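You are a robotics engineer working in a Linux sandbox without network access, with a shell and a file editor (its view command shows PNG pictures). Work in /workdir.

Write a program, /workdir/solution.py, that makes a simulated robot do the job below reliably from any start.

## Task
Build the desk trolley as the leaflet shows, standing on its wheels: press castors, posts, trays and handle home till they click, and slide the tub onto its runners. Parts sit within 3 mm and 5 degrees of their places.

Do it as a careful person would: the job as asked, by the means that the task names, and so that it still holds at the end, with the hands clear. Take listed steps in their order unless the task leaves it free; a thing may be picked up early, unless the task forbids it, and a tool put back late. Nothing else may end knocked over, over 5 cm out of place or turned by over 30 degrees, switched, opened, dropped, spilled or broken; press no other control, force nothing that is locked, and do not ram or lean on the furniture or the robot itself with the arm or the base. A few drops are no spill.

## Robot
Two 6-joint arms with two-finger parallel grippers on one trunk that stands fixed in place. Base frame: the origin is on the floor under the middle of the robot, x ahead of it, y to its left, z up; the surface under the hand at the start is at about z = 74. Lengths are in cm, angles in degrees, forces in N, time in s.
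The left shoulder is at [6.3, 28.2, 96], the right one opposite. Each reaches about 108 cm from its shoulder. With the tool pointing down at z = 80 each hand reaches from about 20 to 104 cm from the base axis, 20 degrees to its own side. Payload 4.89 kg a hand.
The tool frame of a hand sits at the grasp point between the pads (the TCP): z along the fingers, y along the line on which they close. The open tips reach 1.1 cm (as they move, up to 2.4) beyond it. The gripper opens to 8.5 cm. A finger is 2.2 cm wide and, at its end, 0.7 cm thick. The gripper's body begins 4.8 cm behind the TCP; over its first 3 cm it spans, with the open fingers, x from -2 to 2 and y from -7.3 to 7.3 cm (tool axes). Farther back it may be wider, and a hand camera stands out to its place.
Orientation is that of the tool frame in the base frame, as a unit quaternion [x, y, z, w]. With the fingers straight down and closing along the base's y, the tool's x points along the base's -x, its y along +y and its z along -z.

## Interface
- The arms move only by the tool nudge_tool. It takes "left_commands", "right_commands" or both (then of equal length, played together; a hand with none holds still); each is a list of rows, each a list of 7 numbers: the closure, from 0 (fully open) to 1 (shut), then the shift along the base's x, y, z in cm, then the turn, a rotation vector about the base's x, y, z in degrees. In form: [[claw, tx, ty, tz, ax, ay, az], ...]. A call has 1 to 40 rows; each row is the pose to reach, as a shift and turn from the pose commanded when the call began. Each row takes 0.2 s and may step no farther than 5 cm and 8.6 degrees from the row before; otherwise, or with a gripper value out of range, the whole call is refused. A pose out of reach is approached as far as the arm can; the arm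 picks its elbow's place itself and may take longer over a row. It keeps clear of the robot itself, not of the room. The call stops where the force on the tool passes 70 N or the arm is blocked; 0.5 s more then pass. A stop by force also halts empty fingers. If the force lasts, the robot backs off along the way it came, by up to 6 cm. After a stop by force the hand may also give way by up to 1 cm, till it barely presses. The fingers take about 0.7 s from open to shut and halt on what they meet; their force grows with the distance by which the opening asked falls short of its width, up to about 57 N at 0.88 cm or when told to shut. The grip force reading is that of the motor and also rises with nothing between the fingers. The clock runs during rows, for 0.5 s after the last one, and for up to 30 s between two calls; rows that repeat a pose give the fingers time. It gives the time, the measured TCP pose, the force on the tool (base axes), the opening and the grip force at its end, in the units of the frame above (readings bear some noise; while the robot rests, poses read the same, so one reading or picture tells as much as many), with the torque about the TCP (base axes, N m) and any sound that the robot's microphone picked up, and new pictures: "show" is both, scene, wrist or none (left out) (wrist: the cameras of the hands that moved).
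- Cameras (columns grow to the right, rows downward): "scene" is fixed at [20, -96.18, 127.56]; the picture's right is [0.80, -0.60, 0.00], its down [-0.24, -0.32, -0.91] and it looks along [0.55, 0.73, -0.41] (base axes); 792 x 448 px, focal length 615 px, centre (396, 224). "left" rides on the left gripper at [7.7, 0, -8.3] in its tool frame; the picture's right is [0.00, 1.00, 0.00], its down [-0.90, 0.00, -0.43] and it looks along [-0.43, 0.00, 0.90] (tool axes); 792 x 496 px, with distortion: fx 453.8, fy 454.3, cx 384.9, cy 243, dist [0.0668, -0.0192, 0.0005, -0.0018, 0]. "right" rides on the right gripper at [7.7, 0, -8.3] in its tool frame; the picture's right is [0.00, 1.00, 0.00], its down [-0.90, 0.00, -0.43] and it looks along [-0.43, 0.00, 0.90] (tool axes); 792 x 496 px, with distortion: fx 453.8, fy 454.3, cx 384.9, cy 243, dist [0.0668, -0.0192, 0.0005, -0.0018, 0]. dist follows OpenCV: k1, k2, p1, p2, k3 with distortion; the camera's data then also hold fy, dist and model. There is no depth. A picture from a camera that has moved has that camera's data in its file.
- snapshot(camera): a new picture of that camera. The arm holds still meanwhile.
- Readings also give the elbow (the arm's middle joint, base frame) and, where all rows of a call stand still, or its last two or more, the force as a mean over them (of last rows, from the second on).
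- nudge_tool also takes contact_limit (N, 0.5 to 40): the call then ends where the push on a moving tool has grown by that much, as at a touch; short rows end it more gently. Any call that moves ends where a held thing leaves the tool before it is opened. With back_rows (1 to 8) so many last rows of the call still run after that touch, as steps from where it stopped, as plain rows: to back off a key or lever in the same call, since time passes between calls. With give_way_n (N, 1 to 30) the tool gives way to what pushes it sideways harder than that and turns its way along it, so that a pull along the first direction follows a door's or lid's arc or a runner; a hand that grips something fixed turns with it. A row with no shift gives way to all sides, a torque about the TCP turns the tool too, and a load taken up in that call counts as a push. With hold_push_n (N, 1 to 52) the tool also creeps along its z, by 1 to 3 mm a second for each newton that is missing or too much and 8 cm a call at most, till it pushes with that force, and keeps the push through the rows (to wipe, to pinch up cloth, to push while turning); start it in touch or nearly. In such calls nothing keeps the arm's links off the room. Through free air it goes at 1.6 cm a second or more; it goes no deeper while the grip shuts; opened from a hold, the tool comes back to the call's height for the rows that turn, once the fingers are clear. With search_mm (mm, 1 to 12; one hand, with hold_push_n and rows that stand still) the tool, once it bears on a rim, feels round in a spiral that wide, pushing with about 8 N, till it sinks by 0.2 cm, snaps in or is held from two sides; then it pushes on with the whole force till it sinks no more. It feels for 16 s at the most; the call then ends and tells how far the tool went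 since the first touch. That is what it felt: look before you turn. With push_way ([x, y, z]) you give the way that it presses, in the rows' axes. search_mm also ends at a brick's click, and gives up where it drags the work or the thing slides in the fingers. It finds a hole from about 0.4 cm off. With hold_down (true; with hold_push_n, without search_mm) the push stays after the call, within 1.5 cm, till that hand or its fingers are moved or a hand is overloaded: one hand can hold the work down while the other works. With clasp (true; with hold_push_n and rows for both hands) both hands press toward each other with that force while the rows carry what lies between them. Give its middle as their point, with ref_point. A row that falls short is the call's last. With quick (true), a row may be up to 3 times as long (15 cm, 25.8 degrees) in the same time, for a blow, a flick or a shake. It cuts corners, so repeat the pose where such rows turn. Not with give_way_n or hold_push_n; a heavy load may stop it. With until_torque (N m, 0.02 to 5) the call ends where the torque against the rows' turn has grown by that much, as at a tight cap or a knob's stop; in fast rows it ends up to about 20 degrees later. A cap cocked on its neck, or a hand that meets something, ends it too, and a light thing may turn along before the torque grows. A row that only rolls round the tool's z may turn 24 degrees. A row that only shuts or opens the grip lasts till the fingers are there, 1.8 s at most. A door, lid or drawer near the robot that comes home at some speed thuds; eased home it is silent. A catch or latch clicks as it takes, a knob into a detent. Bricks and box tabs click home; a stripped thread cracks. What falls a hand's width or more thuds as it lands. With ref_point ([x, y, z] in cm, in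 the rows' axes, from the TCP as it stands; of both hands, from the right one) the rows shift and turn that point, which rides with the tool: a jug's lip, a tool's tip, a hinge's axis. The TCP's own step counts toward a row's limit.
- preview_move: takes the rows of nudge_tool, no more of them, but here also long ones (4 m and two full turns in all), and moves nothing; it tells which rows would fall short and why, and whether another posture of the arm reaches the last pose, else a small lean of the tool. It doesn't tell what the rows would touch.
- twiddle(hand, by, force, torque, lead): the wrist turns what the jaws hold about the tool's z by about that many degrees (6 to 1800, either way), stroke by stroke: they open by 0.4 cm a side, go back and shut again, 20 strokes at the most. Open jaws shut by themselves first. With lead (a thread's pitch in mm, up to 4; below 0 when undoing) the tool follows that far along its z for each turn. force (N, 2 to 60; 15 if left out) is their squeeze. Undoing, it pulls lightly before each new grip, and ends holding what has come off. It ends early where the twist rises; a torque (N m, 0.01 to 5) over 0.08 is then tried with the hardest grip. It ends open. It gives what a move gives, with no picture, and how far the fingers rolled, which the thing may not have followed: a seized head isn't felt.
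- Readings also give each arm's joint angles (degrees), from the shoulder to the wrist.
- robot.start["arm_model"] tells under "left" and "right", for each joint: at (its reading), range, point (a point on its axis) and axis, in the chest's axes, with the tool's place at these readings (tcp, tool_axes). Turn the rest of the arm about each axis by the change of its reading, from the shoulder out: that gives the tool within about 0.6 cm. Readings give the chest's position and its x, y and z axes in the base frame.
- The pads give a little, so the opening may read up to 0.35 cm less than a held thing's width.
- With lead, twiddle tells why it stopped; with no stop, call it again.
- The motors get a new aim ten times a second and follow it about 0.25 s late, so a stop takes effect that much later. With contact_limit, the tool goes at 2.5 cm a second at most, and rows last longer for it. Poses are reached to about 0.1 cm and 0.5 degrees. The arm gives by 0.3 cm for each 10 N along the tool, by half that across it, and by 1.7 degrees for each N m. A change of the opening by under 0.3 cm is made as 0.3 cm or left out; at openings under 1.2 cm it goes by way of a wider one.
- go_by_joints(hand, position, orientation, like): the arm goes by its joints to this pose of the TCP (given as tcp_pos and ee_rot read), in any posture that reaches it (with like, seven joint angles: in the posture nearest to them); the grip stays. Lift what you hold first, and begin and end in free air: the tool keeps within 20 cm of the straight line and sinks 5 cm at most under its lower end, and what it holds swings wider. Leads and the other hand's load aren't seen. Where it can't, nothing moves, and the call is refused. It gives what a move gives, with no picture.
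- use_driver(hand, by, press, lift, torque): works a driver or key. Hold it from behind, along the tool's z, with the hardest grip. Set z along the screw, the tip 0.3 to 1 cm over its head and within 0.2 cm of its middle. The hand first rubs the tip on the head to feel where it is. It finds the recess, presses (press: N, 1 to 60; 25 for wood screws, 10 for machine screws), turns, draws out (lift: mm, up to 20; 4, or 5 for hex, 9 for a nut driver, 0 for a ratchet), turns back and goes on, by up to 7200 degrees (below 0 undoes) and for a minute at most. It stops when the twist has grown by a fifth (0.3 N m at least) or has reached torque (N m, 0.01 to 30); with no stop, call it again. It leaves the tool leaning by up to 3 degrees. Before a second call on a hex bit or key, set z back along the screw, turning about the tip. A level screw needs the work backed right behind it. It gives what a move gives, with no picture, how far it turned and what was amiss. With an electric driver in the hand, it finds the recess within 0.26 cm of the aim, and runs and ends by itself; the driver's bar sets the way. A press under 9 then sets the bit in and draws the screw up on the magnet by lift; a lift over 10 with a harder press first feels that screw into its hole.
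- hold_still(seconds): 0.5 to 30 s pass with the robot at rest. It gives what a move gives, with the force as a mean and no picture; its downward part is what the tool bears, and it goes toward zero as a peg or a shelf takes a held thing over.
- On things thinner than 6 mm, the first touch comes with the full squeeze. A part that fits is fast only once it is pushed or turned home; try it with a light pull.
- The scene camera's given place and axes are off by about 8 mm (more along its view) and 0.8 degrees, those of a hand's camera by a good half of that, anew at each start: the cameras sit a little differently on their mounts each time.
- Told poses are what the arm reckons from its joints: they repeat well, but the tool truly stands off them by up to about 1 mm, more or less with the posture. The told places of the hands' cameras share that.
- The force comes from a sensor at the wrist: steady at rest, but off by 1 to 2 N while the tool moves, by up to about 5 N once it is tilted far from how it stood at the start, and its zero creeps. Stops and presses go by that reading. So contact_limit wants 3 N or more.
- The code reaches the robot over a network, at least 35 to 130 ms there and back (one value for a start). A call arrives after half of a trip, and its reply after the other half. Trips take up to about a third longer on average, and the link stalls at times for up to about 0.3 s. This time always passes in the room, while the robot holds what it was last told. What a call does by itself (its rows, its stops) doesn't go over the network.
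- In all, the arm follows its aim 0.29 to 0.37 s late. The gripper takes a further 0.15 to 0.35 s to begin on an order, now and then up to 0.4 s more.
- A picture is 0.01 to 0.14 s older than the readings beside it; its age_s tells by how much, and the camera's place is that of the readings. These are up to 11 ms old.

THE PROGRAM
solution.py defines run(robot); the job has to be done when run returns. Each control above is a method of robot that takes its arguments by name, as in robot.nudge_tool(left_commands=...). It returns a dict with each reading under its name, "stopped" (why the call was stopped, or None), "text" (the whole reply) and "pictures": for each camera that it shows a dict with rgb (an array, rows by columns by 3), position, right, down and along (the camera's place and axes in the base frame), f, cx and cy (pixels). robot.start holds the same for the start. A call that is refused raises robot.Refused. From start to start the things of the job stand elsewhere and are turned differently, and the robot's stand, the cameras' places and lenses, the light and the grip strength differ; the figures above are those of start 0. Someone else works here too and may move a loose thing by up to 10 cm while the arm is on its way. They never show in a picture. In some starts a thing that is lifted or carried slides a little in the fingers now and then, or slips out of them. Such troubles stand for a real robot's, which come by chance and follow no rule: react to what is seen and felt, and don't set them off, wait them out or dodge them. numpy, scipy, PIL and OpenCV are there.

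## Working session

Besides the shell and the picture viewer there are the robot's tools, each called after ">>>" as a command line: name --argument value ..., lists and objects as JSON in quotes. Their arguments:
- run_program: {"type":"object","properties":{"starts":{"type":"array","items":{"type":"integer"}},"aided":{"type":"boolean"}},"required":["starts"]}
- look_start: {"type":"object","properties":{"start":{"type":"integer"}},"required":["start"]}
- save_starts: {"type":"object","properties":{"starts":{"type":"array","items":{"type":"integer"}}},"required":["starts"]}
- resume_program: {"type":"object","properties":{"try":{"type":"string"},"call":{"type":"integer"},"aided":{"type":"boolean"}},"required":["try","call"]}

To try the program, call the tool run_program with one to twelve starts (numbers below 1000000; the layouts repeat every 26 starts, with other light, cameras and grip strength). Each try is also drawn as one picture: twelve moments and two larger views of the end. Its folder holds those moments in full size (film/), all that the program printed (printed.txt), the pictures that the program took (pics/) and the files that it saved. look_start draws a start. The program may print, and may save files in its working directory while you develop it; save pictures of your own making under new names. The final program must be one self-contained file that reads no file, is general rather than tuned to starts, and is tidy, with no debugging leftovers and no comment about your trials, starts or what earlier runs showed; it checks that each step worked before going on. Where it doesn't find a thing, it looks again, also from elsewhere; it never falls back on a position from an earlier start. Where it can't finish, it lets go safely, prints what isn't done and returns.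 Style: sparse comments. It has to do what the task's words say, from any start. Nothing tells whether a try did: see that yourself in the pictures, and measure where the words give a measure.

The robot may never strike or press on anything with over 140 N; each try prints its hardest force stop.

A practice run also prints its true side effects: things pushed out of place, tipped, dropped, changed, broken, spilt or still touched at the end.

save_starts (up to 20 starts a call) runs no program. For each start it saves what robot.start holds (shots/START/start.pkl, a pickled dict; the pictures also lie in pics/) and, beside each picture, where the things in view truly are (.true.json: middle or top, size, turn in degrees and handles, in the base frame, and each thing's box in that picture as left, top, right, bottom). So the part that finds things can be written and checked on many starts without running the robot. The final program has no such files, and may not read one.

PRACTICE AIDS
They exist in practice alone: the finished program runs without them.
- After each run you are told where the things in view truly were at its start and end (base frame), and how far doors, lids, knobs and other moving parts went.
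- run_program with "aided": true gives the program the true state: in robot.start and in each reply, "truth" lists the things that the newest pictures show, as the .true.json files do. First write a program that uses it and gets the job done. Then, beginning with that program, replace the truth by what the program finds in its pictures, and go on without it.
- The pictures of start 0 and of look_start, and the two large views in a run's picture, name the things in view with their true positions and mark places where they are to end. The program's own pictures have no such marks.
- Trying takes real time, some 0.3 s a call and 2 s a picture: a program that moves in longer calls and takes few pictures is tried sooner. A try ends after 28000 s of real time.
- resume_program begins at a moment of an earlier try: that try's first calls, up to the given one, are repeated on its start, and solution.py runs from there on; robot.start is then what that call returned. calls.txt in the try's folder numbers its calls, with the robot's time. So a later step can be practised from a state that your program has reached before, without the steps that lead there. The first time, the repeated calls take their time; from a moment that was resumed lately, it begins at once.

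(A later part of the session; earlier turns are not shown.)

```bash
cd /workdir && cat src/a_geom.py src/b_shape.py src/c_kin.py
```

```text
"""Builds the desk trolley: castors, posts, shelf, posts, top, handle, tub."""
import collections
import contextlib
import copy
import functools
import itertools
import math

import cv2
import numpy as np
from scipy.ndimage import gaussian_filter
from scipy.spatial.transform import Rotation

HANDS = ("left", "right")
X, Y, Z = np.eye(3)
DOWN = np.diag([-1.0, 1.0, -1.0])
MIRROR = np.diag([1.0, -1.0, 1.0])
TABLE = 74.0


class Trouble(Exception):
    """A step could not be done."""


# ---------------------------------------------------------------- geometry

def unit(v):
    v = np.asarray(v, float)
    return v / np.maximum(np.linalg.norm(v, axis=-1, keepdims=True), 1e-12)


def turn(axis, degrees):
    return cv2.Rodrigues(unit(axis) * np.radians(degrees))[0]


def turn_vector(R):
    return np.degrees(Rotation.from_matrix(R).as_rotvec())


def angle(a, b):
    return np.degrees(np.arccos(np.clip(unit(a) @ unit(b), -1, 1)))


def heading(v):
    return np.degrees(np.arctan2(v[1], v[0]))


def wrap(degrees, period=360):
    return (degrees + period / 2) % period - period / 2


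def pose(R=None, p=(0, 0, 0)):
    T = np.eye(4)
    T[:3, 3] = p
    if R is not None:
        T[:3, :3] = R
    return T


def flat(x, y, z, yaw):
    return pose(turn(Z, yaw), (x, y, z))


def inv(T):
    return pose(T[:3, :3].T, -T[:3, :3].T @ T[:3, 3])


def apply(T, P):
    return np.asarray(P, float) @ T[:3, :3].T + T[:3, 3]


def shifted(T, d):
    return pose(T[:3, :3], T[:3, 3] + d)


def swung(T, R, about):
    return pose(R @ T[:3, :3], R @ (T[:3, 3] - about) + about)


def frame(z, y):
    """Axes with the given z, and y as near as can be to the given one."""
    z = unit(z)
    x = unit(np.cross(y, z))
    return np.column_stack([x, np.cross(z, x), z])


def across(axis):
    return frame(axis, X if abs(unit(axis)[0]) < 0.8 else Y)


def align(a, b):
    """The least turn that takes direction a to b."""
    axis = np.cross(unit(a), unit(b))
    return turn(axis if np.linalg.norm(axis) > 1e-9 else across(a)[:, 0], angle(a, b))


def apart(A, B):
    cos = (np.trace(A[:3, :3].T @ B[:3, :3]) - 1) / 2
    return np.linalg.norm(A[:3, 3] - B[:3, 3]), np.degrees(np.arccos(np.clip(cos, -1, 1)))



def straight(A, B, step):
    """Poses from after A up to B."""
    far, bent = apart(A, B)
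    swing = np.radians(turn_vector(B[:3, :3] @ A[:3, :3].T))
    n = int(max(1, np.ceil(far / step), np.ceil(bent / 3)))
    return [pose(cv2.Rodrigues(t * swing)[0] @ A[:3, :3], A[:3, 3] + t * (B[:3, 3] - A[:3, 3])) for t in np.arange(1, n + 1) / n]

# ---------------------------------------------------------------- shapes

def portions(counts):
    """For items cut into so many pieces: each piece's item, and its middle from 0 to 1."""
    counts = counts.astype(int)
    k = np.repeat(np.arange(len(counts)), counts)
    return k, ((np.arange(len(k)) - (np.cumsum(counts) - counts)[k] + 0.5) / counts[k])[:, None]


class Shape:
    """A union of boxes and rods, with the edges that a camera sees of it."""

    def __init__(self):
        self.boxes, self.rods, self.lines, self.rings, self.tubes = [], [], [], [], []

    def box(self, lo, hi, edges=1.0):
        lo, hi = np.minimum(lo, hi).astype(float), np.maximum(lo, hi).astype(float)
        self.boxes.append(((lo + hi) / 2, (hi - lo) / 2))
        corners = np.array(list(itertools.product(*zip(lo, hi))))
        if edges:
            for i, j in itertools.combinations(range(8), 2):
                if i ^ j in (1, 2, 4):
                    self.line(corners[i], corners[j], edges)
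        return self

    def rod(self, a, b, r, edges=1.0, caps=(1.0, 1.0), r_end=None):
        a, b = np.array(a, float), np.array(b, float)
        r_end = r if r_end is None else r_end
        self.rods.append((a, b, min(r, r_end)))
        if edges:
            self.tubes.append((a, b, r, r_end, edges))
        for centre, radius, weight in ((a, r, caps[0]), (b, r_end, caps[1])):
            if weight:
                self.ring(centre, b - a, radius, weight)
        return self

    def rounded(self, a, b, inward, r, weight=0.2):
        """An edge from a to b that is rounded off; inward is the sum of its faces' inward normals."""
        self.tubes.append((a + r * inward, b + r * inward, r, r, 1.0))
        return self.line(a + 0.3 * r * inward, b + 0.3 * r * inward, weight)

    def line(self, a, b, weight=1.0):
        self.lines.append((np.array(a, float), np.array(b, float), weight))
        return self

    def ring(self, centre, axis, r, weight=1.0):
        self.rings.append((np.array(centre, float), across(axis), r, weight))
        return self

    def add(self, other, by):
        self.boxes += [(centre + by, half) for centre, half in other.boxes]
        self.rings += [(centre + by, *rest) for centre, *rest in other.rings]
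        for kind in ("rods", "lines", "tubes"):
            getattr(self, kind).extend((a + by, b + by, *rest) for a, b, *rest in getattr(other, kind))
        return self

    def bounds(self, R=np.eye(3)):
        ends = [R @ centre + k * np.abs(R) @ half for centre, half in self.boxes for k in (-1, 1)]
        for a, b, r in self.rods:
            ends += [R @ p + k * r * np.sqrt(1.0001 - (R @ unit(b - a)) ** 2) for p in (a, b) for k in (-1, 1)]
        return np.min(ends, 0), np.max(ends, 0)

    def balls(self, least=0.3):
        """Rows of x, y, z, radius that together fill the shape."""
        found = []
        for centre, half in self.boxes:
            r = max(half.min(), least)
            inner = np.maximum(half - r, 0)
            grid = [np.linspace(-h, h, 1 + int(np.ceil(1.3 * h / r))) for h in inner]
            found += [(*(centre + p), r) for p in itertools.product(*grid)]
        for a, b, r in self.rods:
            length = np.linalg.norm(b - a)
            inner = max(length / 2 - 0.7 * r, 0)
            found += [(*((a + b) / 2 + t * unit(b - a)), r) for t in np.linspace(-inner, inner, 1 + int(np.ceil(2 * inner / r)))]
        return np.array(found)

    def edges(self, eye, step):
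        """Points, tangents and weights of the edges that are in sight from eye."""
        found = []
        lines = [np.array(k) for k in zip(*self.lines)] or [np.zeros((0, 3)), np.zeros((0, 3)), np.zeros(0)]
        if self.tubes:
            a, b, ra, rb, weight = (np.array(k) for k in zip(*self.tubes))
            axis = unit(b - a)
            up = ((eye - a) * axis).sum(1)
            off = eye - a - axis * up[:, None]
            cos = ((ra + (rb - ra) * up / np.linalg.norm(b - a, axis=1)) / (np.linalg.norm(off, axis=1) + 1e-9))[:, None]
            for side in (-1, 1):
                n = unit(off) * cos + side * np.cross(axis, unit(off)) * np.sqrt(np.maximum(1 - cos * cos, 0))
                new = a + ra[:, None] * n, b + rb[:, None] * n, weight
                lines = [np.concatenate([old, k[np.abs(cos[:, 0]) < 0.95]]) for old, k in zip(lines, new)]
        a, b, weight = lines
        k, t = portions(np.maximum(1, np.linalg.norm(b - a, axis=1) / step))
        found.append((a[k] + (b - a)[k] * t, unit(b - a)[k], weight[k]))
        if self.rings:
            centre, R, r, weight = (np.array(k) for k in zip(*self.rings))
            k, t = portions(np.maximum(14, 2 * np.pi * r / step))
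            cos, sin = np.cos(2 * np.pi * t), np.sin(2 * np.pi * t)
            found.append((centre[k] + r[k, None] * (cos * R[k, :, 0] + sin * R[k, :, 1]),
                          cos * R[k, :, 1] - sin * R[k, :, 0], weight[k]))
        P, along, weight = (np.concatenate(k) for k in zip(*found))
        seen = ~self.hides(eye, P + 0.04 * unit(eye - P), -0.02)
        return P[seen], along[seen], weight[seen]

    def hides(self, eye, P, grow=0.0):
        """Whether the shape lies between eye and each point."""
        D = np.ascontiguousarray((P - eye).T) + 1e-9
        hit = np.zeros(len(P), bool)
        for centre, half in self.boxes:
            t0, t1 = (centre - half - grow - eye)[:, None] / D, (centre + half + grow - eye)[:, None] / D
            enter, leave = np.minimum(t0, t1).max(0), np.maximum(t0, t1).min(0)
            hit |= (enter < leave) & (enter < 1) & (leave > 0)
        squares = (D * D).sum(0)
        for a, b, r in self.rods:
            length, o = math.dist(a, b), eye - a
            axis = (b - a) / length
            da, oa = axis @ D + 1e-12, o @ axis
            A, B = squares - da * da + 1e-9, o @ D - oa * da
            disc = B * B - A * (o @ o - oa * oa - (r + grow) ** 2)
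            near = np.nonzero(disc > 0)[0]
            if len(near):
                A, B, da, root = A[near], B[near], da[near], np.sqrt(disc[near])
                t0, t1 = (-grow - oa) / da, (length + grow - oa) / da
                enter = np.maximum((-B - root) / A, np.minimum(t0, t1))
                leave = np.minimum((-B + root) / A, np.maximum(t0, t1))
                hit[near] |= (enter < leave) & (enter < 1) & (leave > 0)
        return hit

    def distance(self, P):
        """Signed distance of each point from the shape."""
        best = np.full(len(P), np.inf)
        parts = [np.abs(P - centre) - half for centre, half in self.boxes]
        for a, b, r in self.rods:
            length, axis = np.linalg.norm(b - a), unit(b - a)
            h = (P - a) @ axis
            radial = np.linalg.norm(P - a - h[:, None] * axis, axis=1)
            parts.append(np.column_stack([radial - r, np.abs(h - length / 2) - length / 2]))
        for q in parts:
            best = np.minimum(best, np.linalg.norm(np.maximum(q, 0), axis=1) + np.minimum(q.max(1), 0))
        return best

# ---------------------------------------------------------------- the arms' joints

SHOULDER = np.array([6.0, -42.0, 96.0])
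UPPER_ARM, FOREARM, WRIST_SIDE, WRIST_LINK, TOOL_LENGTH = 42.5, 39.2, 13.4, 10.0, 24.2
JOINT_LOW = np.array([-165, -90, 14, -61, 12, -171.0])
JOINT_HIGH = np.array([165, 107, 159, 269, 165, 171.0])
LENS = pose(turn(Y, -25.4) @ turn(Z, 90), (7.68, 0, -8.29))


def mirrored(side, T):
    """The left arm is the right one's mirror image."""
    M = pose(MIRROR)
    return M @ T @ M if side > 0 else np.asarray(T)


def turns(k, degrees):
    c, s = np.cos(np.radians(degrees)), np.sin(np.radians(degrees))
    R = np.tile(np.eye(3), (len(c), 1, 1))
    i, j = (k + 1) % 3, (k + 2) % 3
    R[:, i, i], R[:, i, j], R[:, j, i], R[:, j, j] = c, -s, s, c
    return R


def joints(side, poses):
    """Joint angles for tool poses; a pose out of reach gives the stretched arm."""
    T = mirrored(side, np.asarray(poses))
    w = T[:, :3, 3] - TOOL_LENGTH * T[:, :3, 2] - SHOULDER
    rho = np.maximum(np.hypot(w[:, 0], w[:, 1]), WRIST_SIDE + 0.1)
    pan = np.degrees(np.arctan2(w[:, 1], w[:, 0]) - np.arcsin(WRIST_SIDE / rho))
    M = turns(2, -pan) @ T[:, :3, :3] @ DOWN
    pitch = np.arctan2(M[:, 0, 2], M[:, 2, 2])
    r = np.sqrt(rho ** 2 - WRIST_SIDE ** 2) - WRIST_LINK * np.cos(pitch)
    z = w[:, 2] + WRIST_LINK * np.sin(pitch)
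    elbow = np.arccos(np.clip((r * r + z * z - UPPER_ARM ** 2 - FOREARM ** 2) / (2 * UPPER_ARM * FOREARM), -1, 1))
    lift = np.arctan2(r, z) - np.arctan2(FOREARM * np.sin(elbow), UPPER_ARM + FOREARM * np.cos(elbow))
    rest = [lift, elbow, lift + elbow - pitch, np.arccos(np.clip(-M[:, 1, 2], -1, 1)),
            -np.arctan2(M[:, 1, 0], M[:, 1, 1])]
    return np.column_stack([pan, np.degrees(rest).T])


def leeway(q):
    """Degrees to the nearest joint limit; below 0 where the pose can't be had."""
    return np.minimum(q - JOINT_LOW, JOINT_HIGH - q).min(-1)


def skeleton(side, q):
    """Tool poses, and the corners of the arm from the shoulder to the wrist, for joint angles."""
    a, b = np.radians(q[:, 1]), np.radians(q[:, 1] + q[:, 2])
    pan, pitch = turns(2, q[:, 0]), turns(1, q[:, 1] + q[:, 2] - q[:, 3])
    elbow = UPPER_ARM * np.column_stack([np.sin(a), 0 * a, np.cos(a)])
    end = elbow + FOREARM * np.column_stack([np.sin(b), 0 * b, np.cos(b)])
    side_step = WRIST_SIDE * Y
    points = np.stack([0 * elbow + side_step, elbow + side_step, elbow, end, end + side_step,
                       end + side_step + WRIST_LINK * pitch[:, :, 0]], 1)
    points = points @ pan.transpose(0, 2, 1) + SHOULDER
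    T = np.tile(np.eye(4), (len(q), 1, 1))
    T[:, :3, :3] = pan @ pitch @ turns(0, 90 - q[:, 4]) @ DOWN @ turns(2, q[:, 5])
    T[:, :3, 3] = points[:, -1] + TOOL_LENGTH * T[:, :3, 2]
    return mirrored(side, T), points * (1, -side, 1)


def course(side, A, B, step):
    """Poses on a straight line from A to B, turning the way that the joints allow."""
    qa, qb = joints(side, [A, B])
    far, bent = apart(A, B)
    plain = bent < 25 and abs(qb[5] - qa[5]) < 120
    n = int(max(1, np.ceil(far / step), np.ceil(bent / 6.5)))
    while True:
        t = np.linspace(0, 1, n + 1)[:, None]
        T = skeleton(side, qa + (qb - qa) * t)[0]
        if plain:
            T[:, :3, :3] = Rotation.from_rotvec(t * np.radians(turn_vector(B[:3, :3] @ A[:3, :3].T))).as_matrix() @ A[:3, :3]
        T[:, :3, 3] = A[:3, 3] + (B[:3, 3] - A[:3, 3]) * t
        T[0], T[-1] = A, B
        worst = max(apart(*pair)[1] for pair in zip(T, T[1:]))
        if worst < 7:
            return T[1:]
        n = int(np.ceil(n * worst / 6.5))


def leaning(yaw, lean=0.0):
    """Tool axes with the fingers down, then leant toward yaw; the camera is on the other side."""
    return turn(Z, yaw) @ turn(Y, -lean) @ DOWN


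def sighting(point, distance, yaw, pitch, roll=0.0):
    """The tool pose whose camera has the point in view, clear of the fingers."""
    axes = turn(Z, yaw) @ turn(Y, -pitch) @ turn(Z, roll)
    R = axes @ turn(Y, 25.4 - 5) @ DOWN
    return pose(R, point + axes[:, 2] * distance - R @ LENS[:3, 3])
```

```bash
cd /workdir && cat src/d_vision.py src/e_parts.py
```

```text
# ---------------------------------------------------------------- pictures

OTHER, BLUE, CREAM, WOOD, BLACK, GREY, HIDDEN = range(7)


class Camera:
    """What is known of one hand camera: its error on the mount, and its colour cast."""

    def __init__(self):
        self.error = np.eye(4)
        self.cast = None


def told_pose(picture):
    U, _, Vt = np.linalg.svd(np.column_stack([picture[k] for k in ("right", "down", "along")]))
    return pose(U @ Vt, picture["position"])


class View:
    """One picture, with what hides parts of it as (shape, pose) pairs."""

    def __init__(self, picture, camera, screens=()):
        self.camera, self.screens = camera, list(screens)
        self.told = told_pose(picture)
        self.f = np.array([picture["f"], picture.get("fy", picture["f"])])
        self.centre = np.array([picture["cx"], picture["cy"]])
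        self.dist = np.array(picture.get("dist", np.zeros(5)), float)
        rgb = np.asarray(picture["rgb"], np.float32)
        self.size = np.array(rgb.shape[1::-1])
        self.image = cv2.GaussianBlur(rgb, (0, 0), 0.7)
        self.label = self._classify(cv2.GaussianBlur(rgb, (0, 0), 1.0))
        self._masks, self._shown = {}, (None, None)

    def _classify(self, rgb):
        r, g, b = np.moveaxis(np.log(rgb + 4), 2, 0)
        warm, green, light = r - b, g - (r + b) / 2, rgb.mean(2)
        table = (warm < -0.35) & (np.abs(green) < 0.18) & (light > 35)
        if table.mean() > 0.08:
            self.camera.cast = np.median(warm[table]) + 0.63, np.median(green[table]) - 0.04
        cast = self.camera.cast or (0.0, 0.0)
        warm, green = warm - cast[0], green - cast[1]
        level = np.median(light[table]) if table.mean() > 0.08 else np.percentile(light, 60)
        label = np.full(light.shape, OTHER, np.uint8)
        plain = np.abs(green - 0.05) < 0.2
        label[plain & (np.abs(warm) < 0.33)] = GREY
        label[plain & (warm < -0.3)] = BLUE
        label[(warm > 0.1) & (warm < 0.62) & (green > 0.19 * warm) & (green < 0.3)] = CREAM
        label[(warm > 0.42) & (green <= 0.19 * warm) & (green > -0.1)] = WOOD
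        label[(light < 0.62 * level) & (np.abs(warm + 0.02) < 0.26) & (np.abs(green) < 0.11)] = BLACK
        return label

    @property
    def T(self):
        return self.told @ self.camera.error

    @property
    def eye(self):
        return self.T[:3, 3]

    def mask(self, colours):
        if colours not in self._masks:
            self._masks[colours] = cv2.GaussianBlur(np.isin(self.label, colours).astype(np.float32), (0, 0), 1.2)
        return self._masks[colours]

    def project(self, P):
        back = inv(self.T).astype(P.dtype)
        x, y, depth = back[:3, :3] @ P.T + back[:3, 3:]
        depth = np.maximum(depth, 1e-3)
        x, y = (x / depth).clip(-1.5, 1.5), (y / depth).clip(-1.5, 1.5)
        r2 = x * x + y * y
        (k1, k2, p1, p2, k3), (fx, fy), (cx, cy) = self.dist.tolist(), self.f.tolist(), self.centre.tolist()
        near = np.minimum(r2, 1.6)
        gain = 1 + near * (k1 + near * (k2 + near * k3)) + 2 * p1 * y + 2 * p2 * x
        return np.column_stack([(x * gain + p2 * r2) * fx + cx, (y * gain + p1 * r2) * fy + cy])

    def rays(self, uv):
        K = np.array([[self.f[0], 0, self.centre[0]], [0, self.f[1], self.centre[1]], [0, 0, 1]])
        xy = cv2.undistortPoints(np.array(uv, float).reshape(-1, 1, 2), K, self.dist).reshape(-1, 2)
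        return np.column_stack([xy, np.ones(len(xy))]) @ self.T[:3, :3].T

    def on_plane(self, uv, z):
        d = self.rays(uv)
        return self.eye + d * ((z - self.eye[2]) / d[:, 2:])

    def within(self, uv, margin=3):
        u, v = uv.T
        return (u > margin) & (v > margin) & (u < self.size[0] - 1 - margin) & (v < self.size[1] - 1 - margin)

    def shown(self):
        """The labels, with the hands blanked out."""
        if self._shown[0] is not self.camera.error:
            w, h = self.size // 8
            ends = self.eye + 70 * self.rays(np.mgrid[:h, :w][::-1].reshape(2, -1).T * 8 + 3.5)
            hidden = np.zeros(len(ends), bool)
            for shape, T in self.screens:
                hidden |= shape.hides(apply(inv(T), self.eye), apply(inv(T), ends), 0.3)
            hidden = np.kron(hidden.reshape(h, w), np.ones((8, 8), bool))
            label = self.label.copy()
            label[:8 * h, :8 * w][hidden] = HIDDEN
            self._shown = self.camera.error, label
        return self._shown[1]

    def sees(self, P, others=()):
        seen = self.within(self.project(P))
        for shape, T in self.screens + list(others):
            back = inv(T)
            seen[seen] = ~shape.hides(apply(back, self.eye), apply(back, P[seen]))
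        return seen


def sample(image, uv):
    shape = uv.shape[:-1]
    uv = uv.reshape(-1, 2).astype(np.float32)
    uv = np.concatenate([uv, np.zeros((-len(uv) % 1000 or 1000 * (len(uv) == 0), 2), np.float32)])
    out = cv2.remap(image, uv.reshape(-1, 1000, 2), None, cv2.INTER_LINEAR, borderMode=cv2.BORDER_REPLICATE)
    return out.reshape(len(uv), -1)[:int(np.prod(shape))].reshape(shape + image.shape[2:])


def match_edges(view, shape, T, reach, colours=None, others=()):
    """Pairs the shape's edges with the picture's. With colours, only its outline against that mask."""
    eye = apply(inv(T), view.eye)
    P, along, weight = shape.edges(eye, max(0.12, np.linalg.norm(eye) / 90))
    seen = view.sees(apply(T, P), others)
    P, along, weight = P[seen], along[seen], weight[seen]
    side = unit(np.cross(along, P - eye))
    if colours:
        near = [shape.hides(eye, eye + 3 * (P + 0.12 * k * side - eye)) for k in (-1, 1)]
        side = side * np.where(near[0], 1, -1)[:, None]
        P, along, side, weight = (k[near[0] != near[1]] for k in (P, along, side, np.ones(len(P))))
    W = apply(T, P)
    uv = view.project(W)
    tangent = unit(view.project(apply(T, P + 0.01 * along)) - uv)
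    normal = tangent[:, ::-1] * (1, -1)
    normal *= np.where(((view.project(apply(T, P + 0.01 * side)) - uv) * normal).sum(1) < 0, -1, 1)[:, None]
    s = np.arange(-reach - 1.5, reach + 1.75, 0.5)
    spots = uv[:, None] + s[:, None] * normal[:, None]
    image = view.mask(colours) if colours else view.image
    profile = sum(sample(image, spots + k * tangent[:, None]) for k in (-1.3, 0, 1.3)) / 3
    slope = profile[:, :-4] - profile[:, 4:]
    if colours:
        slope = slope / 0.2
    else:
        slope = np.linalg.norm(slope, axis=2) / (4 + 0.03 * profile[:, 2:-2].mean(2))
    s = s[3:-3]
    before, peak, after = slope[:, :-2], slope[:, 1:-1], slope[:, 2:]
    score = np.where((peak >= before) & (peak > after) & (peak > 1), np.sqrt(np.clip(peak, 0, 8)), 0)
    best = (score * np.exp(-0.7 * (s / reach) ** 2)).argmax(1)
    pick = np.arange(len(P)), best
    found = score[pick] > 0
    offset = s[best] + 0.25 * (after - before)[pick] / np.maximum((2 * peak - before - after)[pick], 1e-6)
    strength = np.where(found, np.clip(peak[pick] / 3, 0, 1), 0)
    return P, normal, (uv * normal).sum(1) + np.where(found, offset, 0), weight, strength


class Fit:
    """A shape whose pose is sought. spread holds its leeway: shifts (cm), then turns (degrees), in axes."""

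    def __init__(self, shape, T, spread, colours=(CREAM,), axes=None, pivot=(0, 0, 0)):
        self.shape, self.T, self.colours, self.pivot = shape, T.copy(), colours, np.array(pivot, float)
        axes = np.eye(3) if axes is None else axes
        scale = np.concatenate([spread[:3], np.radians(spread[3:])])
        self.basis = np.kron(np.eye(2), axes) * scale
        self.gone = np.zeros(6)
        self.score, self.count, self.error = 0.0, 0, np.full(6, np.inf)

    def step(self, x):
        move = self.basis @ x
        self.T = shifted(swung(self.T, cv2.Rodrigues(move[3:])[0], apply(self.T, self.pivot)), move[:3])
        self.gone += x


COARSE = ((16, True), (10, True), (6, True), (4, False), (3, False), (2, False), (2, False))
NEAR = COARSE[1:]
FINE = COARSE[3:]


def adjust(views, fits, plan=COARSE, cameras=(), others=()):
    """Moves the fits, and the given cameras on their mounts, till the edges agree with the views."""
    bodies = list(fits) + list(cameras)
    n = 6 * len(bodies)
    for reach, outline in plan:
        pairs = []
        for view in views:
            for k, fit in enumerate(fits):
                if view in getattr(fit, "views", views):
                    rest = list(others) + [(f.shape, f.T) for f in fits if f is not fit and view in getattr(f, "views", views)]
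                    pairs.append((view, k) + match_edges(view, fit.shape, fit.T, reach,
                                                         fit.colours if outline else None, rest))
        for sweep in range(3):
            H = np.eye(n)
            g = -np.concatenate([b.gone for b in bodies])
            tally = np.zeros((len(fits), 2))
            for view, k, P, normal, target, weight, strength in pairs:
                fit, R = fits[k], view.T[:3, :3]
                W = apply(fit.T, P)
                miss = target - (view.project(W) * normal).sum(1)
                Q = (W - view.eye) @ R
                dQ = normal * view.f / Q[:, 2:]
                dQ = np.column_stack([dQ, -(dQ * Q[:, :2]).sum(1) / Q[:, 2]])
                dW = dQ @ R.T
                J = np.zeros((len(P), n))
                J[:, 6 * k:6 * k + 6] = np.hstack([dW, np.cross(W - apply(fit.T, fit.pivot), dW)]) @ fit.basis
                for j, mount in enumerate(cameras, len(fits)):
                    if mount.camera is view.camera:
                        J[:, 6 * j:6 * j + 6] = -np.hstack([dQ, np.cross(Q, dQ)]) @ mount.basis
                width = max(0.7, reach * 0.4 / (1 + 0.5 * sweep))
                w = weight * strength / (1 + (miss / width) ** 2) ** 2 / (2.0 * width) ** 2
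                H += J.T @ (J * w[:, None])
                g += J.T @ (w * miss)
                tally[k] += (weight * (strength > 0) * np.exp(-(miss / 1.5) ** 2)).sum(), weight.sum()
            x = np.linalg.solve(H, g)
            for j, body in enumerate(bodies):
                body.step(x[6 * j:6 * j + 6])
    spread = np.linalg.inv(H)
    for k, fit in enumerate(fits):
        fit.score, fit.count = tally[k, 0] / (tally[k, 1] + 5), tally[k, 0]
        fit.error = np.sqrt(np.diag(fit.basis @ spread[6 * k:6 * k + 6, 6 * k:6 * k + 6] @ fit.basis.T))
    return fits[0]


class Mount:
    """A camera's place on its mount, as something to adjust."""

    def __init__(self, camera, shifts=(0.6, 0.6, 1.0), degrees=0.7):
        self.camera = camera
        self.basis = np.diag([*shifts] + [np.radians(degrees)] * 3)
        self.gone = np.zeros(6)

    def step(self, x):
        move = self.basis @ x
        self.camera.error = self.camera.error @ pose(cv2.Rodrigues(move[3:])[0], move[:3])
        self.gone += x



def unpinned(views):
    """Mounts that let each view shift a little by itself, so that it tells only how things stand to each other."""
    for view in views:
        view.camera = copy.copy(view.camera)
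    return [Mount(view.camera, (0.2, 0.2, 0.2), 0.2) for view in views]
# ---------------------------------------------------------------- the parts

CORNERS = np.array([(9.2, 5.7, 0), (9.2, -5.7, 0), (-9.2, -5.7, 0), (-9.2, 5.7, 0)])
WALL_X, WALL_Y, WALL, RIM, FLOOR = 10.34, 6.85, 0.64, 2.6, 0.55
STUB, RUNNER = 1.32, 1.1
STEM, WHEEL, WHEEL_WIDTH = 1.1, 1.425, 2.68
AXLE = np.array([0.885, 0, 2.34])
POST, SPIGOT, TIER = 8.55, 1.15, 10.11
WHEELS_HIGH = STUB + AXLE[2] + WHEEL
BAR = np.array([2.37, 0, 4.71])
TUB_RIM, TUB_WALL, TUB_HANGS = 3.6, 5.87, 0.55


def tray_shape(kind):
    """A tray, open side up, from the middle of its underside."""
    s = Shape().box((0.3 - WALL_X, 0.3 - WALL_Y, 0.03), (WALL_X - 0.3, WALL_Y - 0.3, FLOOR), 0)
    for k in (-1, 1):
        for out, far, along in ((k * X, WALL_X, 4.15 * Y), (k * Y, WALL_Y, 7.65 * X)):
            foot, top = far * out, (RIM - 0.03) * Z
            s.box(foot + 0.03 * (Z - out) - 1.08 * along, foot - (WALL - 0.03) * out + top - 0.03 * Z + 1.08 * along, 0)
            for edge, inward in ((foot, Z - out), (foot + top, -Z - out), (foot + top - WALL * out, out - Z)):
                s.rounded(edge - along, edge + along, inward, 0.12)
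            s.line(foot - WALL * out + FLOOR * Z - along, foot - WALL * out + FLOOR * Z + along, 0.2)
        if kind == "top":
            s.box((k * 7.1, -6.2, 0), (k * 6.8, 6.2, -RUNNER), 0.5)
            s.box((k * 6.8, -6.2, -0.8), (k * 5.98, 6.2, -RUNNER), 0.5)
    for c in CORNERS:
        s.rod(c, c + RIM * Z, 1.43, caps=(0, 0)).ring(c, Z, 1.42).ring(c + RIM * Z, Z, 1.41)
        if kind != "top" or c[0] > 0:
            s.ring(c + RIM * Z, Z, 0.8, 3)
        if kind == "base":
            s.rod(c, c - STUB * Z, 0.82, caps=(0.3, 1)).ring(c - STUB * Z, Z, 0.384, 3)
        else:
            s.ring(c, Z, 1.0, 2)
    return s


@functools.cache
def castor_shape():
    """From the seat of its collar, with the stem toward -z."""
    s = Shape().rod(-STEM * Z, 0 * Z, 0.38, caps=(1, 0)).rod(0 * Z, 0.34 * Z, 0.735)
    s.rod(0.34 * Z, 1.3 * Z, 0.69, caps=(0, 0), r_end=0.6)
    s.rod(AXLE - 1.33 * Y, AXLE + 1.33 * Y, WHEEL, caps=(1.5, 1.5))
    s.rod((0.92, -1.32, 2.22), (0.92, 1.32, 2.22), 1.52, caps=(0.3, 0.3))
    return s.ring(AXLE - 1.33 * Y, Y, 0.956, 2).ring(AXLE + 1.33 * Y, Y, 0.956, 2)


@functools.cache
def post_shape():
    """From its shoulder, with the spigot toward -z."""
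    s = Shape().rod(0 * Z, POST * Z, 1.01, caps=(1, 0)).rod(-SPIGOT * Z, 0 * Z, 0.8, caps=(1, 0))
    return s.ring(POST * Z, Z, 0.98).ring(POST * Z, Z, 0.8, 2)


def about_axle(degrees):
    return swung(np.eye(4), turn(Y, degrees), AXLE)


LEG = np.array([(0, 5.7, 1.1), (0, 5.7, 2.19), (1.41, 5.7, 3.99), (2.13, 5.26, 4.53), (2.37, 4.44, 4.71)])


@functools.cache
def handle_shape():
    """From between the seats of its collars, with the pegs toward -z, leaning toward +x."""
    s = Shape().rod(LEG[-1], LEG[-1] @ MIRROR, 0.8, caps=(0, 0))
    for leg in (LEG, LEG @ MIRROR):
        seat = leg[0] * (1, 1, 0)
        s.rod(seat, leg[0], 1.02, caps=(1, 0.5)).rod(seat - 1.13 * Z, seat, 0.8, caps=(1, 0))
        for a, b in zip(leg, leg[1:]):
            s.rod(a, b, 0.8, caps=(0, 0))
    return s


@functools.cache
def tub_shape():
    """From the middle of its underside; the flanges toward +-x ride on the runners."""
    s = Shape().box((-5.5, -5.5, 0), (5.5, 5.5, 0.2), 0)
    for k in (-1, 1):
        s.box((k * 6.61, -6.2, TUB_RIM - 0.17), (k * 5.68, 6.2, TUB_RIM), 0)
        s.box((-6.61, k * 6.2, TUB_RIM - 0.17), (6.61, k * 5.63, TUB_RIM), 0)
        s.box((k * 5.8, -5.4, 0.1), (k * 5.6, 5.4, TUB_RIM - 0.2), 0)
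        s.box((-5.45, k * 5.8, 0.1), (5.45, k * 5.55, TUB_RIM - 0.2), 0)
        for x, y, z in ((6.61, 6.2, TUB_RIM), (6.61, 6.2, TUB_RIM - 0.17), (5.68, 5.63, TUB_RIM)):
            s.line((k * x, -y, z), (k * x, y, z)).line((-x, k * y, z), (x, k * y, z))
    return s


def fingertip(width):
    """How far the tips reach beyond the TCP at this opening."""
    return 2.35 - 5.7 * (1 - np.sqrt(1 - (max(width / 2 - 0.55, 0) / 5.7) ** 2))


@functools.cache
def hand_shape(width, camera=True):
    s, tip, gap = Shape(), fingertip(width), width / 2
    for k in (-1, 1):
        s.box((-1.1, k * gap, tip - 3.75), (1.1, k * (gap + 0.7), tip))
        s.box((-0.7, k * (gap + 0.5), tip - 3.75), (0.7, k * (gap + 1.35), tip - 0.6))
        s.box((-1.4, k * (gap + 0.1), tip - 5.6), (1.4, k * (gap + 2.8), tip - 3.7))
        s.rod((0, k * (gap + 2.0), tip - 4.8), (0, k * (4.9 + 0.08 * width), -7.2 - 0.25 * width), 1.2)
        s.rod((0, k * (gap + 0.9), tip - 5.0), (0, k * 1.3, -8), 1.1)
    s.box((-2, -4.2, -10.5), (2, 4.2, -4.9)).rod(-22 * Z, -10 * Z, 4.0).box((-5.4, -1.7, -12), (-2.9, 1.7, -8.2))
    if camera:
        s.box((6.0, -1.9, -11.7), (10.1, 1.9, -7.8)).rod((3.5, 0, -12.3), (7.5, 0, -10.3), 0.9)
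    return s


@functools.cache
def filling(shape, least):
    return shape.balls(least)


class Thing:
    def __init__(self, name, shape, T=None, colours=(CREAM,)):
        self.name, self.T, self.colours = name, T, colours
        self.reshape(shape)

    def reshape(self, shape):
        self.shape, self.bounds = shape, shape.bounds()
        self.crate = Shape().box(*self.bounds, 0)

    @property
    def balls(self):
        return filling(self.shape, 0.5)

    @property
    def core(self):
        return filling(self.shape, 0.8)[:, :3]

    @property
    def body(self):
        return self.shape, self.T

    @property
    def middle(self):
        return apply(self.T, (self.bounds[0] + self.bounds[1]) / 2)

    def corners(self, grow=0.0):
        return apply(self.T, list(itertools.product(*zip(self.bounds[0] - grow, self.bounds[1] + grow))))

    def fit(self, spread, **more):
        return Fit(self.shape, self.T, spread, self.colours, **more)

    def distance(self, P, within=np.inf):
        """Signed distances; those beyond within are only bounded from below."""
        P = apply(inv(self.T), P)
        d = np.maximum(self.bounds[0] - P, P - self.bounds[1]).max(-1)
        near = d < within
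        if near.any():
            d[near] = self.shape.distance(P[near])
        return d
```

```bash
cd /workdir && cat src/f_robot.py
```

```text
# ---------------------------------------------------------------- moving

OPEN = 8.5
LINK_RADII = np.array([8.9, 5.7, 6.7, 5.7, 5.4])
LINK, ALONG = portions(np.array([5, 1, 7, 3, 3]))
ALONG = ALONG + 0.5 / np.bincount(LINK)[LINK, None]
LINK_BALLS = np.eye(6)[LINK] * (1 - ALONG) + np.eye(6)[LINK + 1] * ALONG


def backed(T, by):
    return shifted(T, -by * T[:3, 2])


def nearest(P, r, things, care):
    """For each set of balls, its least distance from the things, up to care."""
    lo, hi = (P - r[:, None]).min(1), (P + r[:, None]).max(1)
    least = np.full(len(P), float(care))
    for thing in things:
        corners = thing.corners()
        near = ((lo < corners.max(0) + care) & (hi > corners.min(0) - care)).all(1)
        if near.any():
            least[near] = np.minimum(least[near], (thing.distance(P[near], r + care) - r).min(1))
    return least


def room_for(thing, poses, things, care=3.0):
    poses = np.asarray(poses)
    P = thing.balls[:, :3] @ poses[:, :3, :3].transpose(0, 2, 1) + poses[:, None, :3, 3]
    return nearest(P, thing.balls[:, 3], [other for other in things if other is not thing], care)


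class Arm:
    def __init__(self, name):
        self.name, self.side = name, 1 if name == "left" else -1
        self.camera = Camera()
        self.claw, self.aim, self.short = 0.0, None, False
        self.grasp = self.load = self.hold = self.lay = None
        self.held_width = self.swing = 0.0

    def read(self, reply):
        get = lambda key: reply[self.name + "_" + key]
        self.T = pose(Rotation.from_quat(get("ee_rot")).as_matrix(), get("tcp_pos"))
        self.force, self.width = np.array(get("ft_force")), float(get("grip_width"))
        if self.load:
            self.load.T = self.T @ self.hold

    @property
    def gap(self):
        return round(max(self.width, 0.0), 1)

    @property
    def shoulder(self):
        return SHOULDER * (1, -self.side, 1)

    def bearing(self, point):
        return heading(point - self.shoulder)

    def reaches(self, poses):
        return leeway(joints(self.side, poses)) >= 0

    def strain(self, poses):
        """A cost that grows toward the joint limits, and is infinite at them."""
        spare = leeway(joints(self.side, poses))
        return np.where(spare > 2, np.maximum(1 - spare / 15, 0) ** 2, np.inf)

    def things(self, T=None, width=None):
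        """The hand and the links as things in the other arm's way."""
        T = self.T if T is None else T
        points = skeleton(self.side, joints(self.side, [T]))[1][0]
        links = Shape()
        for a, b, r in zip(points, points[1:], LINK_RADII):
            links.rod(a - 0.85 * r * unit(b - a), b + 0.85 * r * unit(b - a), r)
        return [Thing("hand", hand_shape(self.gap if width is None else width), T), Thing("links", links, np.eye(4))]


class Mover:
    """The two arms among the things on the table."""

    def __init__(self, robot):
        self.robot = robot
        self.left, self.right = self.arms = [Arm(name) for name in HANDS]
        self.things = []
        self.snapped = False
        self.random = np.random.default_rng(1)
        self.read(robot.start)
        for arm in self.arms:
            arm.aim = arm.T

    def other(self, arm):
        return self.right if arm is self.left else self.left

    def read(self, reply):
        for arm in self.arms:
            arm.read(reply)
        self.snapped |= any(line.startswith("heard") and ("snap" in line or "click" in line)
                            for line in reply["text"].split("\n"))
        for arm in self.arms:
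            if arm.load and arm.width < 0.6 * arm.held_width:
                name, arm.load = arm.load.name, None
                raise Trouble(f"the {name} slipped out of the fingers")

    def pause(self):
        self.read(self.robot.hold_still(seconds=0.5))

    def look(self, arm):
        picture = self.robot.snapshot(camera=arm.name)["pictures"][arm.name]
        screens = [(hand_shape(arm.gap, False), arm.T)] + [thing.body for thing in self.other(arm).things()]
        return View(picture, arm.camera, screens)

    def follow(self, arm, poses, **options):
        """Runs through the poses; gives the reason if it was stopped."""
        poses = list(poses)
        while poses:
            rows = []
            for T in poses[:40]:
                row = np.concatenate([[arm.claw], T[:3, 3] - arm.aim[:3, 3], turn_vector(T[:3, :3] @ arm.aim[:3, :3].T)])
                if rows and (np.linalg.norm(row[4:] - rows[-1][4:]) > 8.4 or np.linalg.norm(row[4:]) > 150):
                    break
                rows.append(row)
            try:
                reply = self.robot.nudge_tool(**{arm.name + "_commands": np.array(rows).tolist()}, **options)
            except self.robot.Refused as refusal:
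                raise Trouble(f"a move was refused: {refusal}")
            aim, poses = poses[len(rows) - 1], poses[len(rows):]
            arm.read(reply)
            arm.short = "out of reach" in reply["text"] and max(apart(arm.T, aim)) > 0.8
            stopped = reply["stopped"] or arm.short and "out of reach"
            arm.aim = arm.T if stopped else aim
            self.read(reply)
            if stopped:
                return stopped

    def slide(self, arm, T, step=3.0, touch=None):
        """Straight to T. With touch, only till the push has grown by so much; tells whether it got there."""
        options = {"contact_limit": touch} if touch else {}
        for _ in range(3):
            stopped = self.follow(arm, [*course(arm.side, arm.aim, T, step), T], **options)
            if not stopped or "left the tool" not in stopped:
                break
        return not stopped

    def shift(self, arm, by, step=3.0, touch=None):
        return self.slide(arm, shifted(arm.aim, by), step, touch)

    def settle(self, arm, goal, touch=None):
        """In free air: to goal as the joints read it. Tells whether the hand is there."""
        for _ in range(3):
            far, bent = apart(arm.T, goal)
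            arm.aim = arm.T
            if far < 0.04 and bent < 0.2:
                return True
            if not self.slide(arm, goal, 1.5, touch if far > 0.3 else None):
                return False
        far, bent = apart(arm.T, goal)
        return far < 0.2 and bent < 1.0

    def relax(self, arm):
        """Takes the push off without moving."""
        self.slide(arm, arm.T)

    def spread(self, arm, width):
        claw = float(np.clip(1 - width / OPEN, 0, 1))
        if claw != arm.claw:
            arm.claw = claw
            for _ in range(4):
                before = arm.width
                self.follow(arm, [arm.aim] * 3)
                if abs(arm.width - before) < 0.05 or abs(arm.width - width) < 0.15:
                    break

    def around(self, arm, skip=()):
        """The things in an arm's way; skip may name the other arm too."""
        other = self.other(arm)
        return [thing for thing in self.things if thing not in skip] + ([] if other in skip else other.things())

    def clearance(self, arm, poses, things=None, width=None, care=3.0):
        """How near the arm comes to the things, for each pose; -99 where it can't be had. With no width: as it is now."""
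        poses, things = np.asarray(poses), self.around(arm) if things is None else things
        q = joints(arm.side, poses)
        corners = skeleton(arm.side, q)[1]
        good = (leeway(q) >= 0) & (np.hypot(corners[:, -1, 0], corners[:, -1, 1]) > 28)
        result = np.full(len(poses), -99.0)
        balls = filling(hand_shape(arm.gap if width is None else width), 0.3)
        if arm.load and width is None:
            balls = np.vstack([balls, np.column_stack([apply(arm.hold, arm.load.balls[:, :3]), arm.load.balls[:, 3]])])
        if good.any():
            P = balls[:, :3] @ poses[good, :3, :3].transpose(0, 2, 1) + poses[good, None, :3, 3]
            P = np.concatenate([P, LINK_BALLS @ corners[good]], 1)
            r = np.concatenate([balls[:, 3], LINK_RADII[LINK]])
            result[good] = nearest(P, r, [thing for thing in things if thing is not arm.load], care)
        return result

    def drawn_in(self, arm, T):
        """The pose moved toward the shoulder till it is in reach."""
        toward = unit((arm.shoulder - T[:3, 3]) * (1, 1, 0))
        poses = [shifted(T, toward * d) for d in range(0, 40, 2)]
        return poses[int(np.argmax(arm.reaches(poses)))]

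    def routes(self, arm, A, B):
        yield [B]
        high = max(A[2, 3], B[2, 3])
        for rise in (0, 4, 8, 13, 19, 26, 34):
            up, over = (self.drawn_in(arm, shifted(T, (high + rise - T[2, 3]) * Z)) for T in (A, B))
            yield [up, over, B]
        middle = course(arm.side, A, B, 4.0)
        back = [shifted(backed(T, 5), 5 * Z) for T in (A, B)]
        for k in range(120):
            via = shifted(middle[self.random.integers(len(middle))], self.random.uniform((-30, -20, -5), (10, 20, 25)))
            yield [back[0], via, back[1], B] if k % 2 else [via, B]

    def route(self, arm, goal, things):
        """Stops on a way to goal that keeps well off the things, and the poses along it."""
        start = arm.aim
        ends = self.clearance(arm, [start, goal], things)
        best = -np.inf, None, None
        for stops in self.routes(arm, start, goal) if ends[1] >= 0 else ():
            stops = [b for a, b in zip([start] + stops, stops) if max(apart(a, b)) > 0.01 or b is goal]
            path = np.concatenate([course(arm.side, a, b, 2.0) for a, b in zip([start] + stops, stops)])
            q = joints(arm.side, [start, *path])
            if np.abs(np.diff(q, axis=0)).max() > 25 or leeway(q).min() < min(leeway(q)[0], 0) - 2:
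                continue
            near = [np.linalg.norm(path[:, :3, 3] - T[:3, 3], axis=1) for T in (start, goal)]
            wanted = np.minimum(2.0, np.minimum(*(np.clip(c, -1, 2) - 0.25 + 0.12 * d for c, d in zip(ends, near))))
            room = self.clearance(arm, path, things)
            room[room < -90] = 2.0
            if (room - wanted).min() > best[0] and room.min() > min(ends[0] - 0.1, 0.3):
                best = (room - wanted).min(), stops, path
            if best[0] >= 0:
                break
        return best[1:]

    def travel(self, arm, goal, make_way=True):
        """To goal through free air; an idle other arm goes out of the way first."""
        other = self.other(arm)
        if make_way and not other.grasp:
            path = self.route(arm, goal, self.around(arm, [other]))[1]
            if path is not None and np.abs(self.clearance(arm, path, other.things(), care=4)).min() < 3:
                self.park(other)
        for last in (False, True):
            stops = self.route(arm, goal, self.around(arm))[0]
            if stops and all(self.slide(arm, T, 3.0 if arm.load else 4.5) for T in stops):
                break
            if stops and not arm.short:
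                raise Trouble("the arm met something on its way")
            if last or other.grasp or not make_way:
                raise Trouble("there is no free way for the arm")
            self.park(other)
        if apart(arm.T, goal)[0] > 0.2 or apart(arm.T, goal)[1] > 0.7:
            self.pause()
        arm.aim = arm.T

    def park(self, arm):
        for z in (104, 112, 120):
            T = pose(leaning(-10 * arm.side, 10), (46, 46 * arm.side, z))
            if self.clearance(arm, [T])[0] > 2:
                return self.travel(arm, T, False) if apart(arm.T, T)[0] > 1 else None
```

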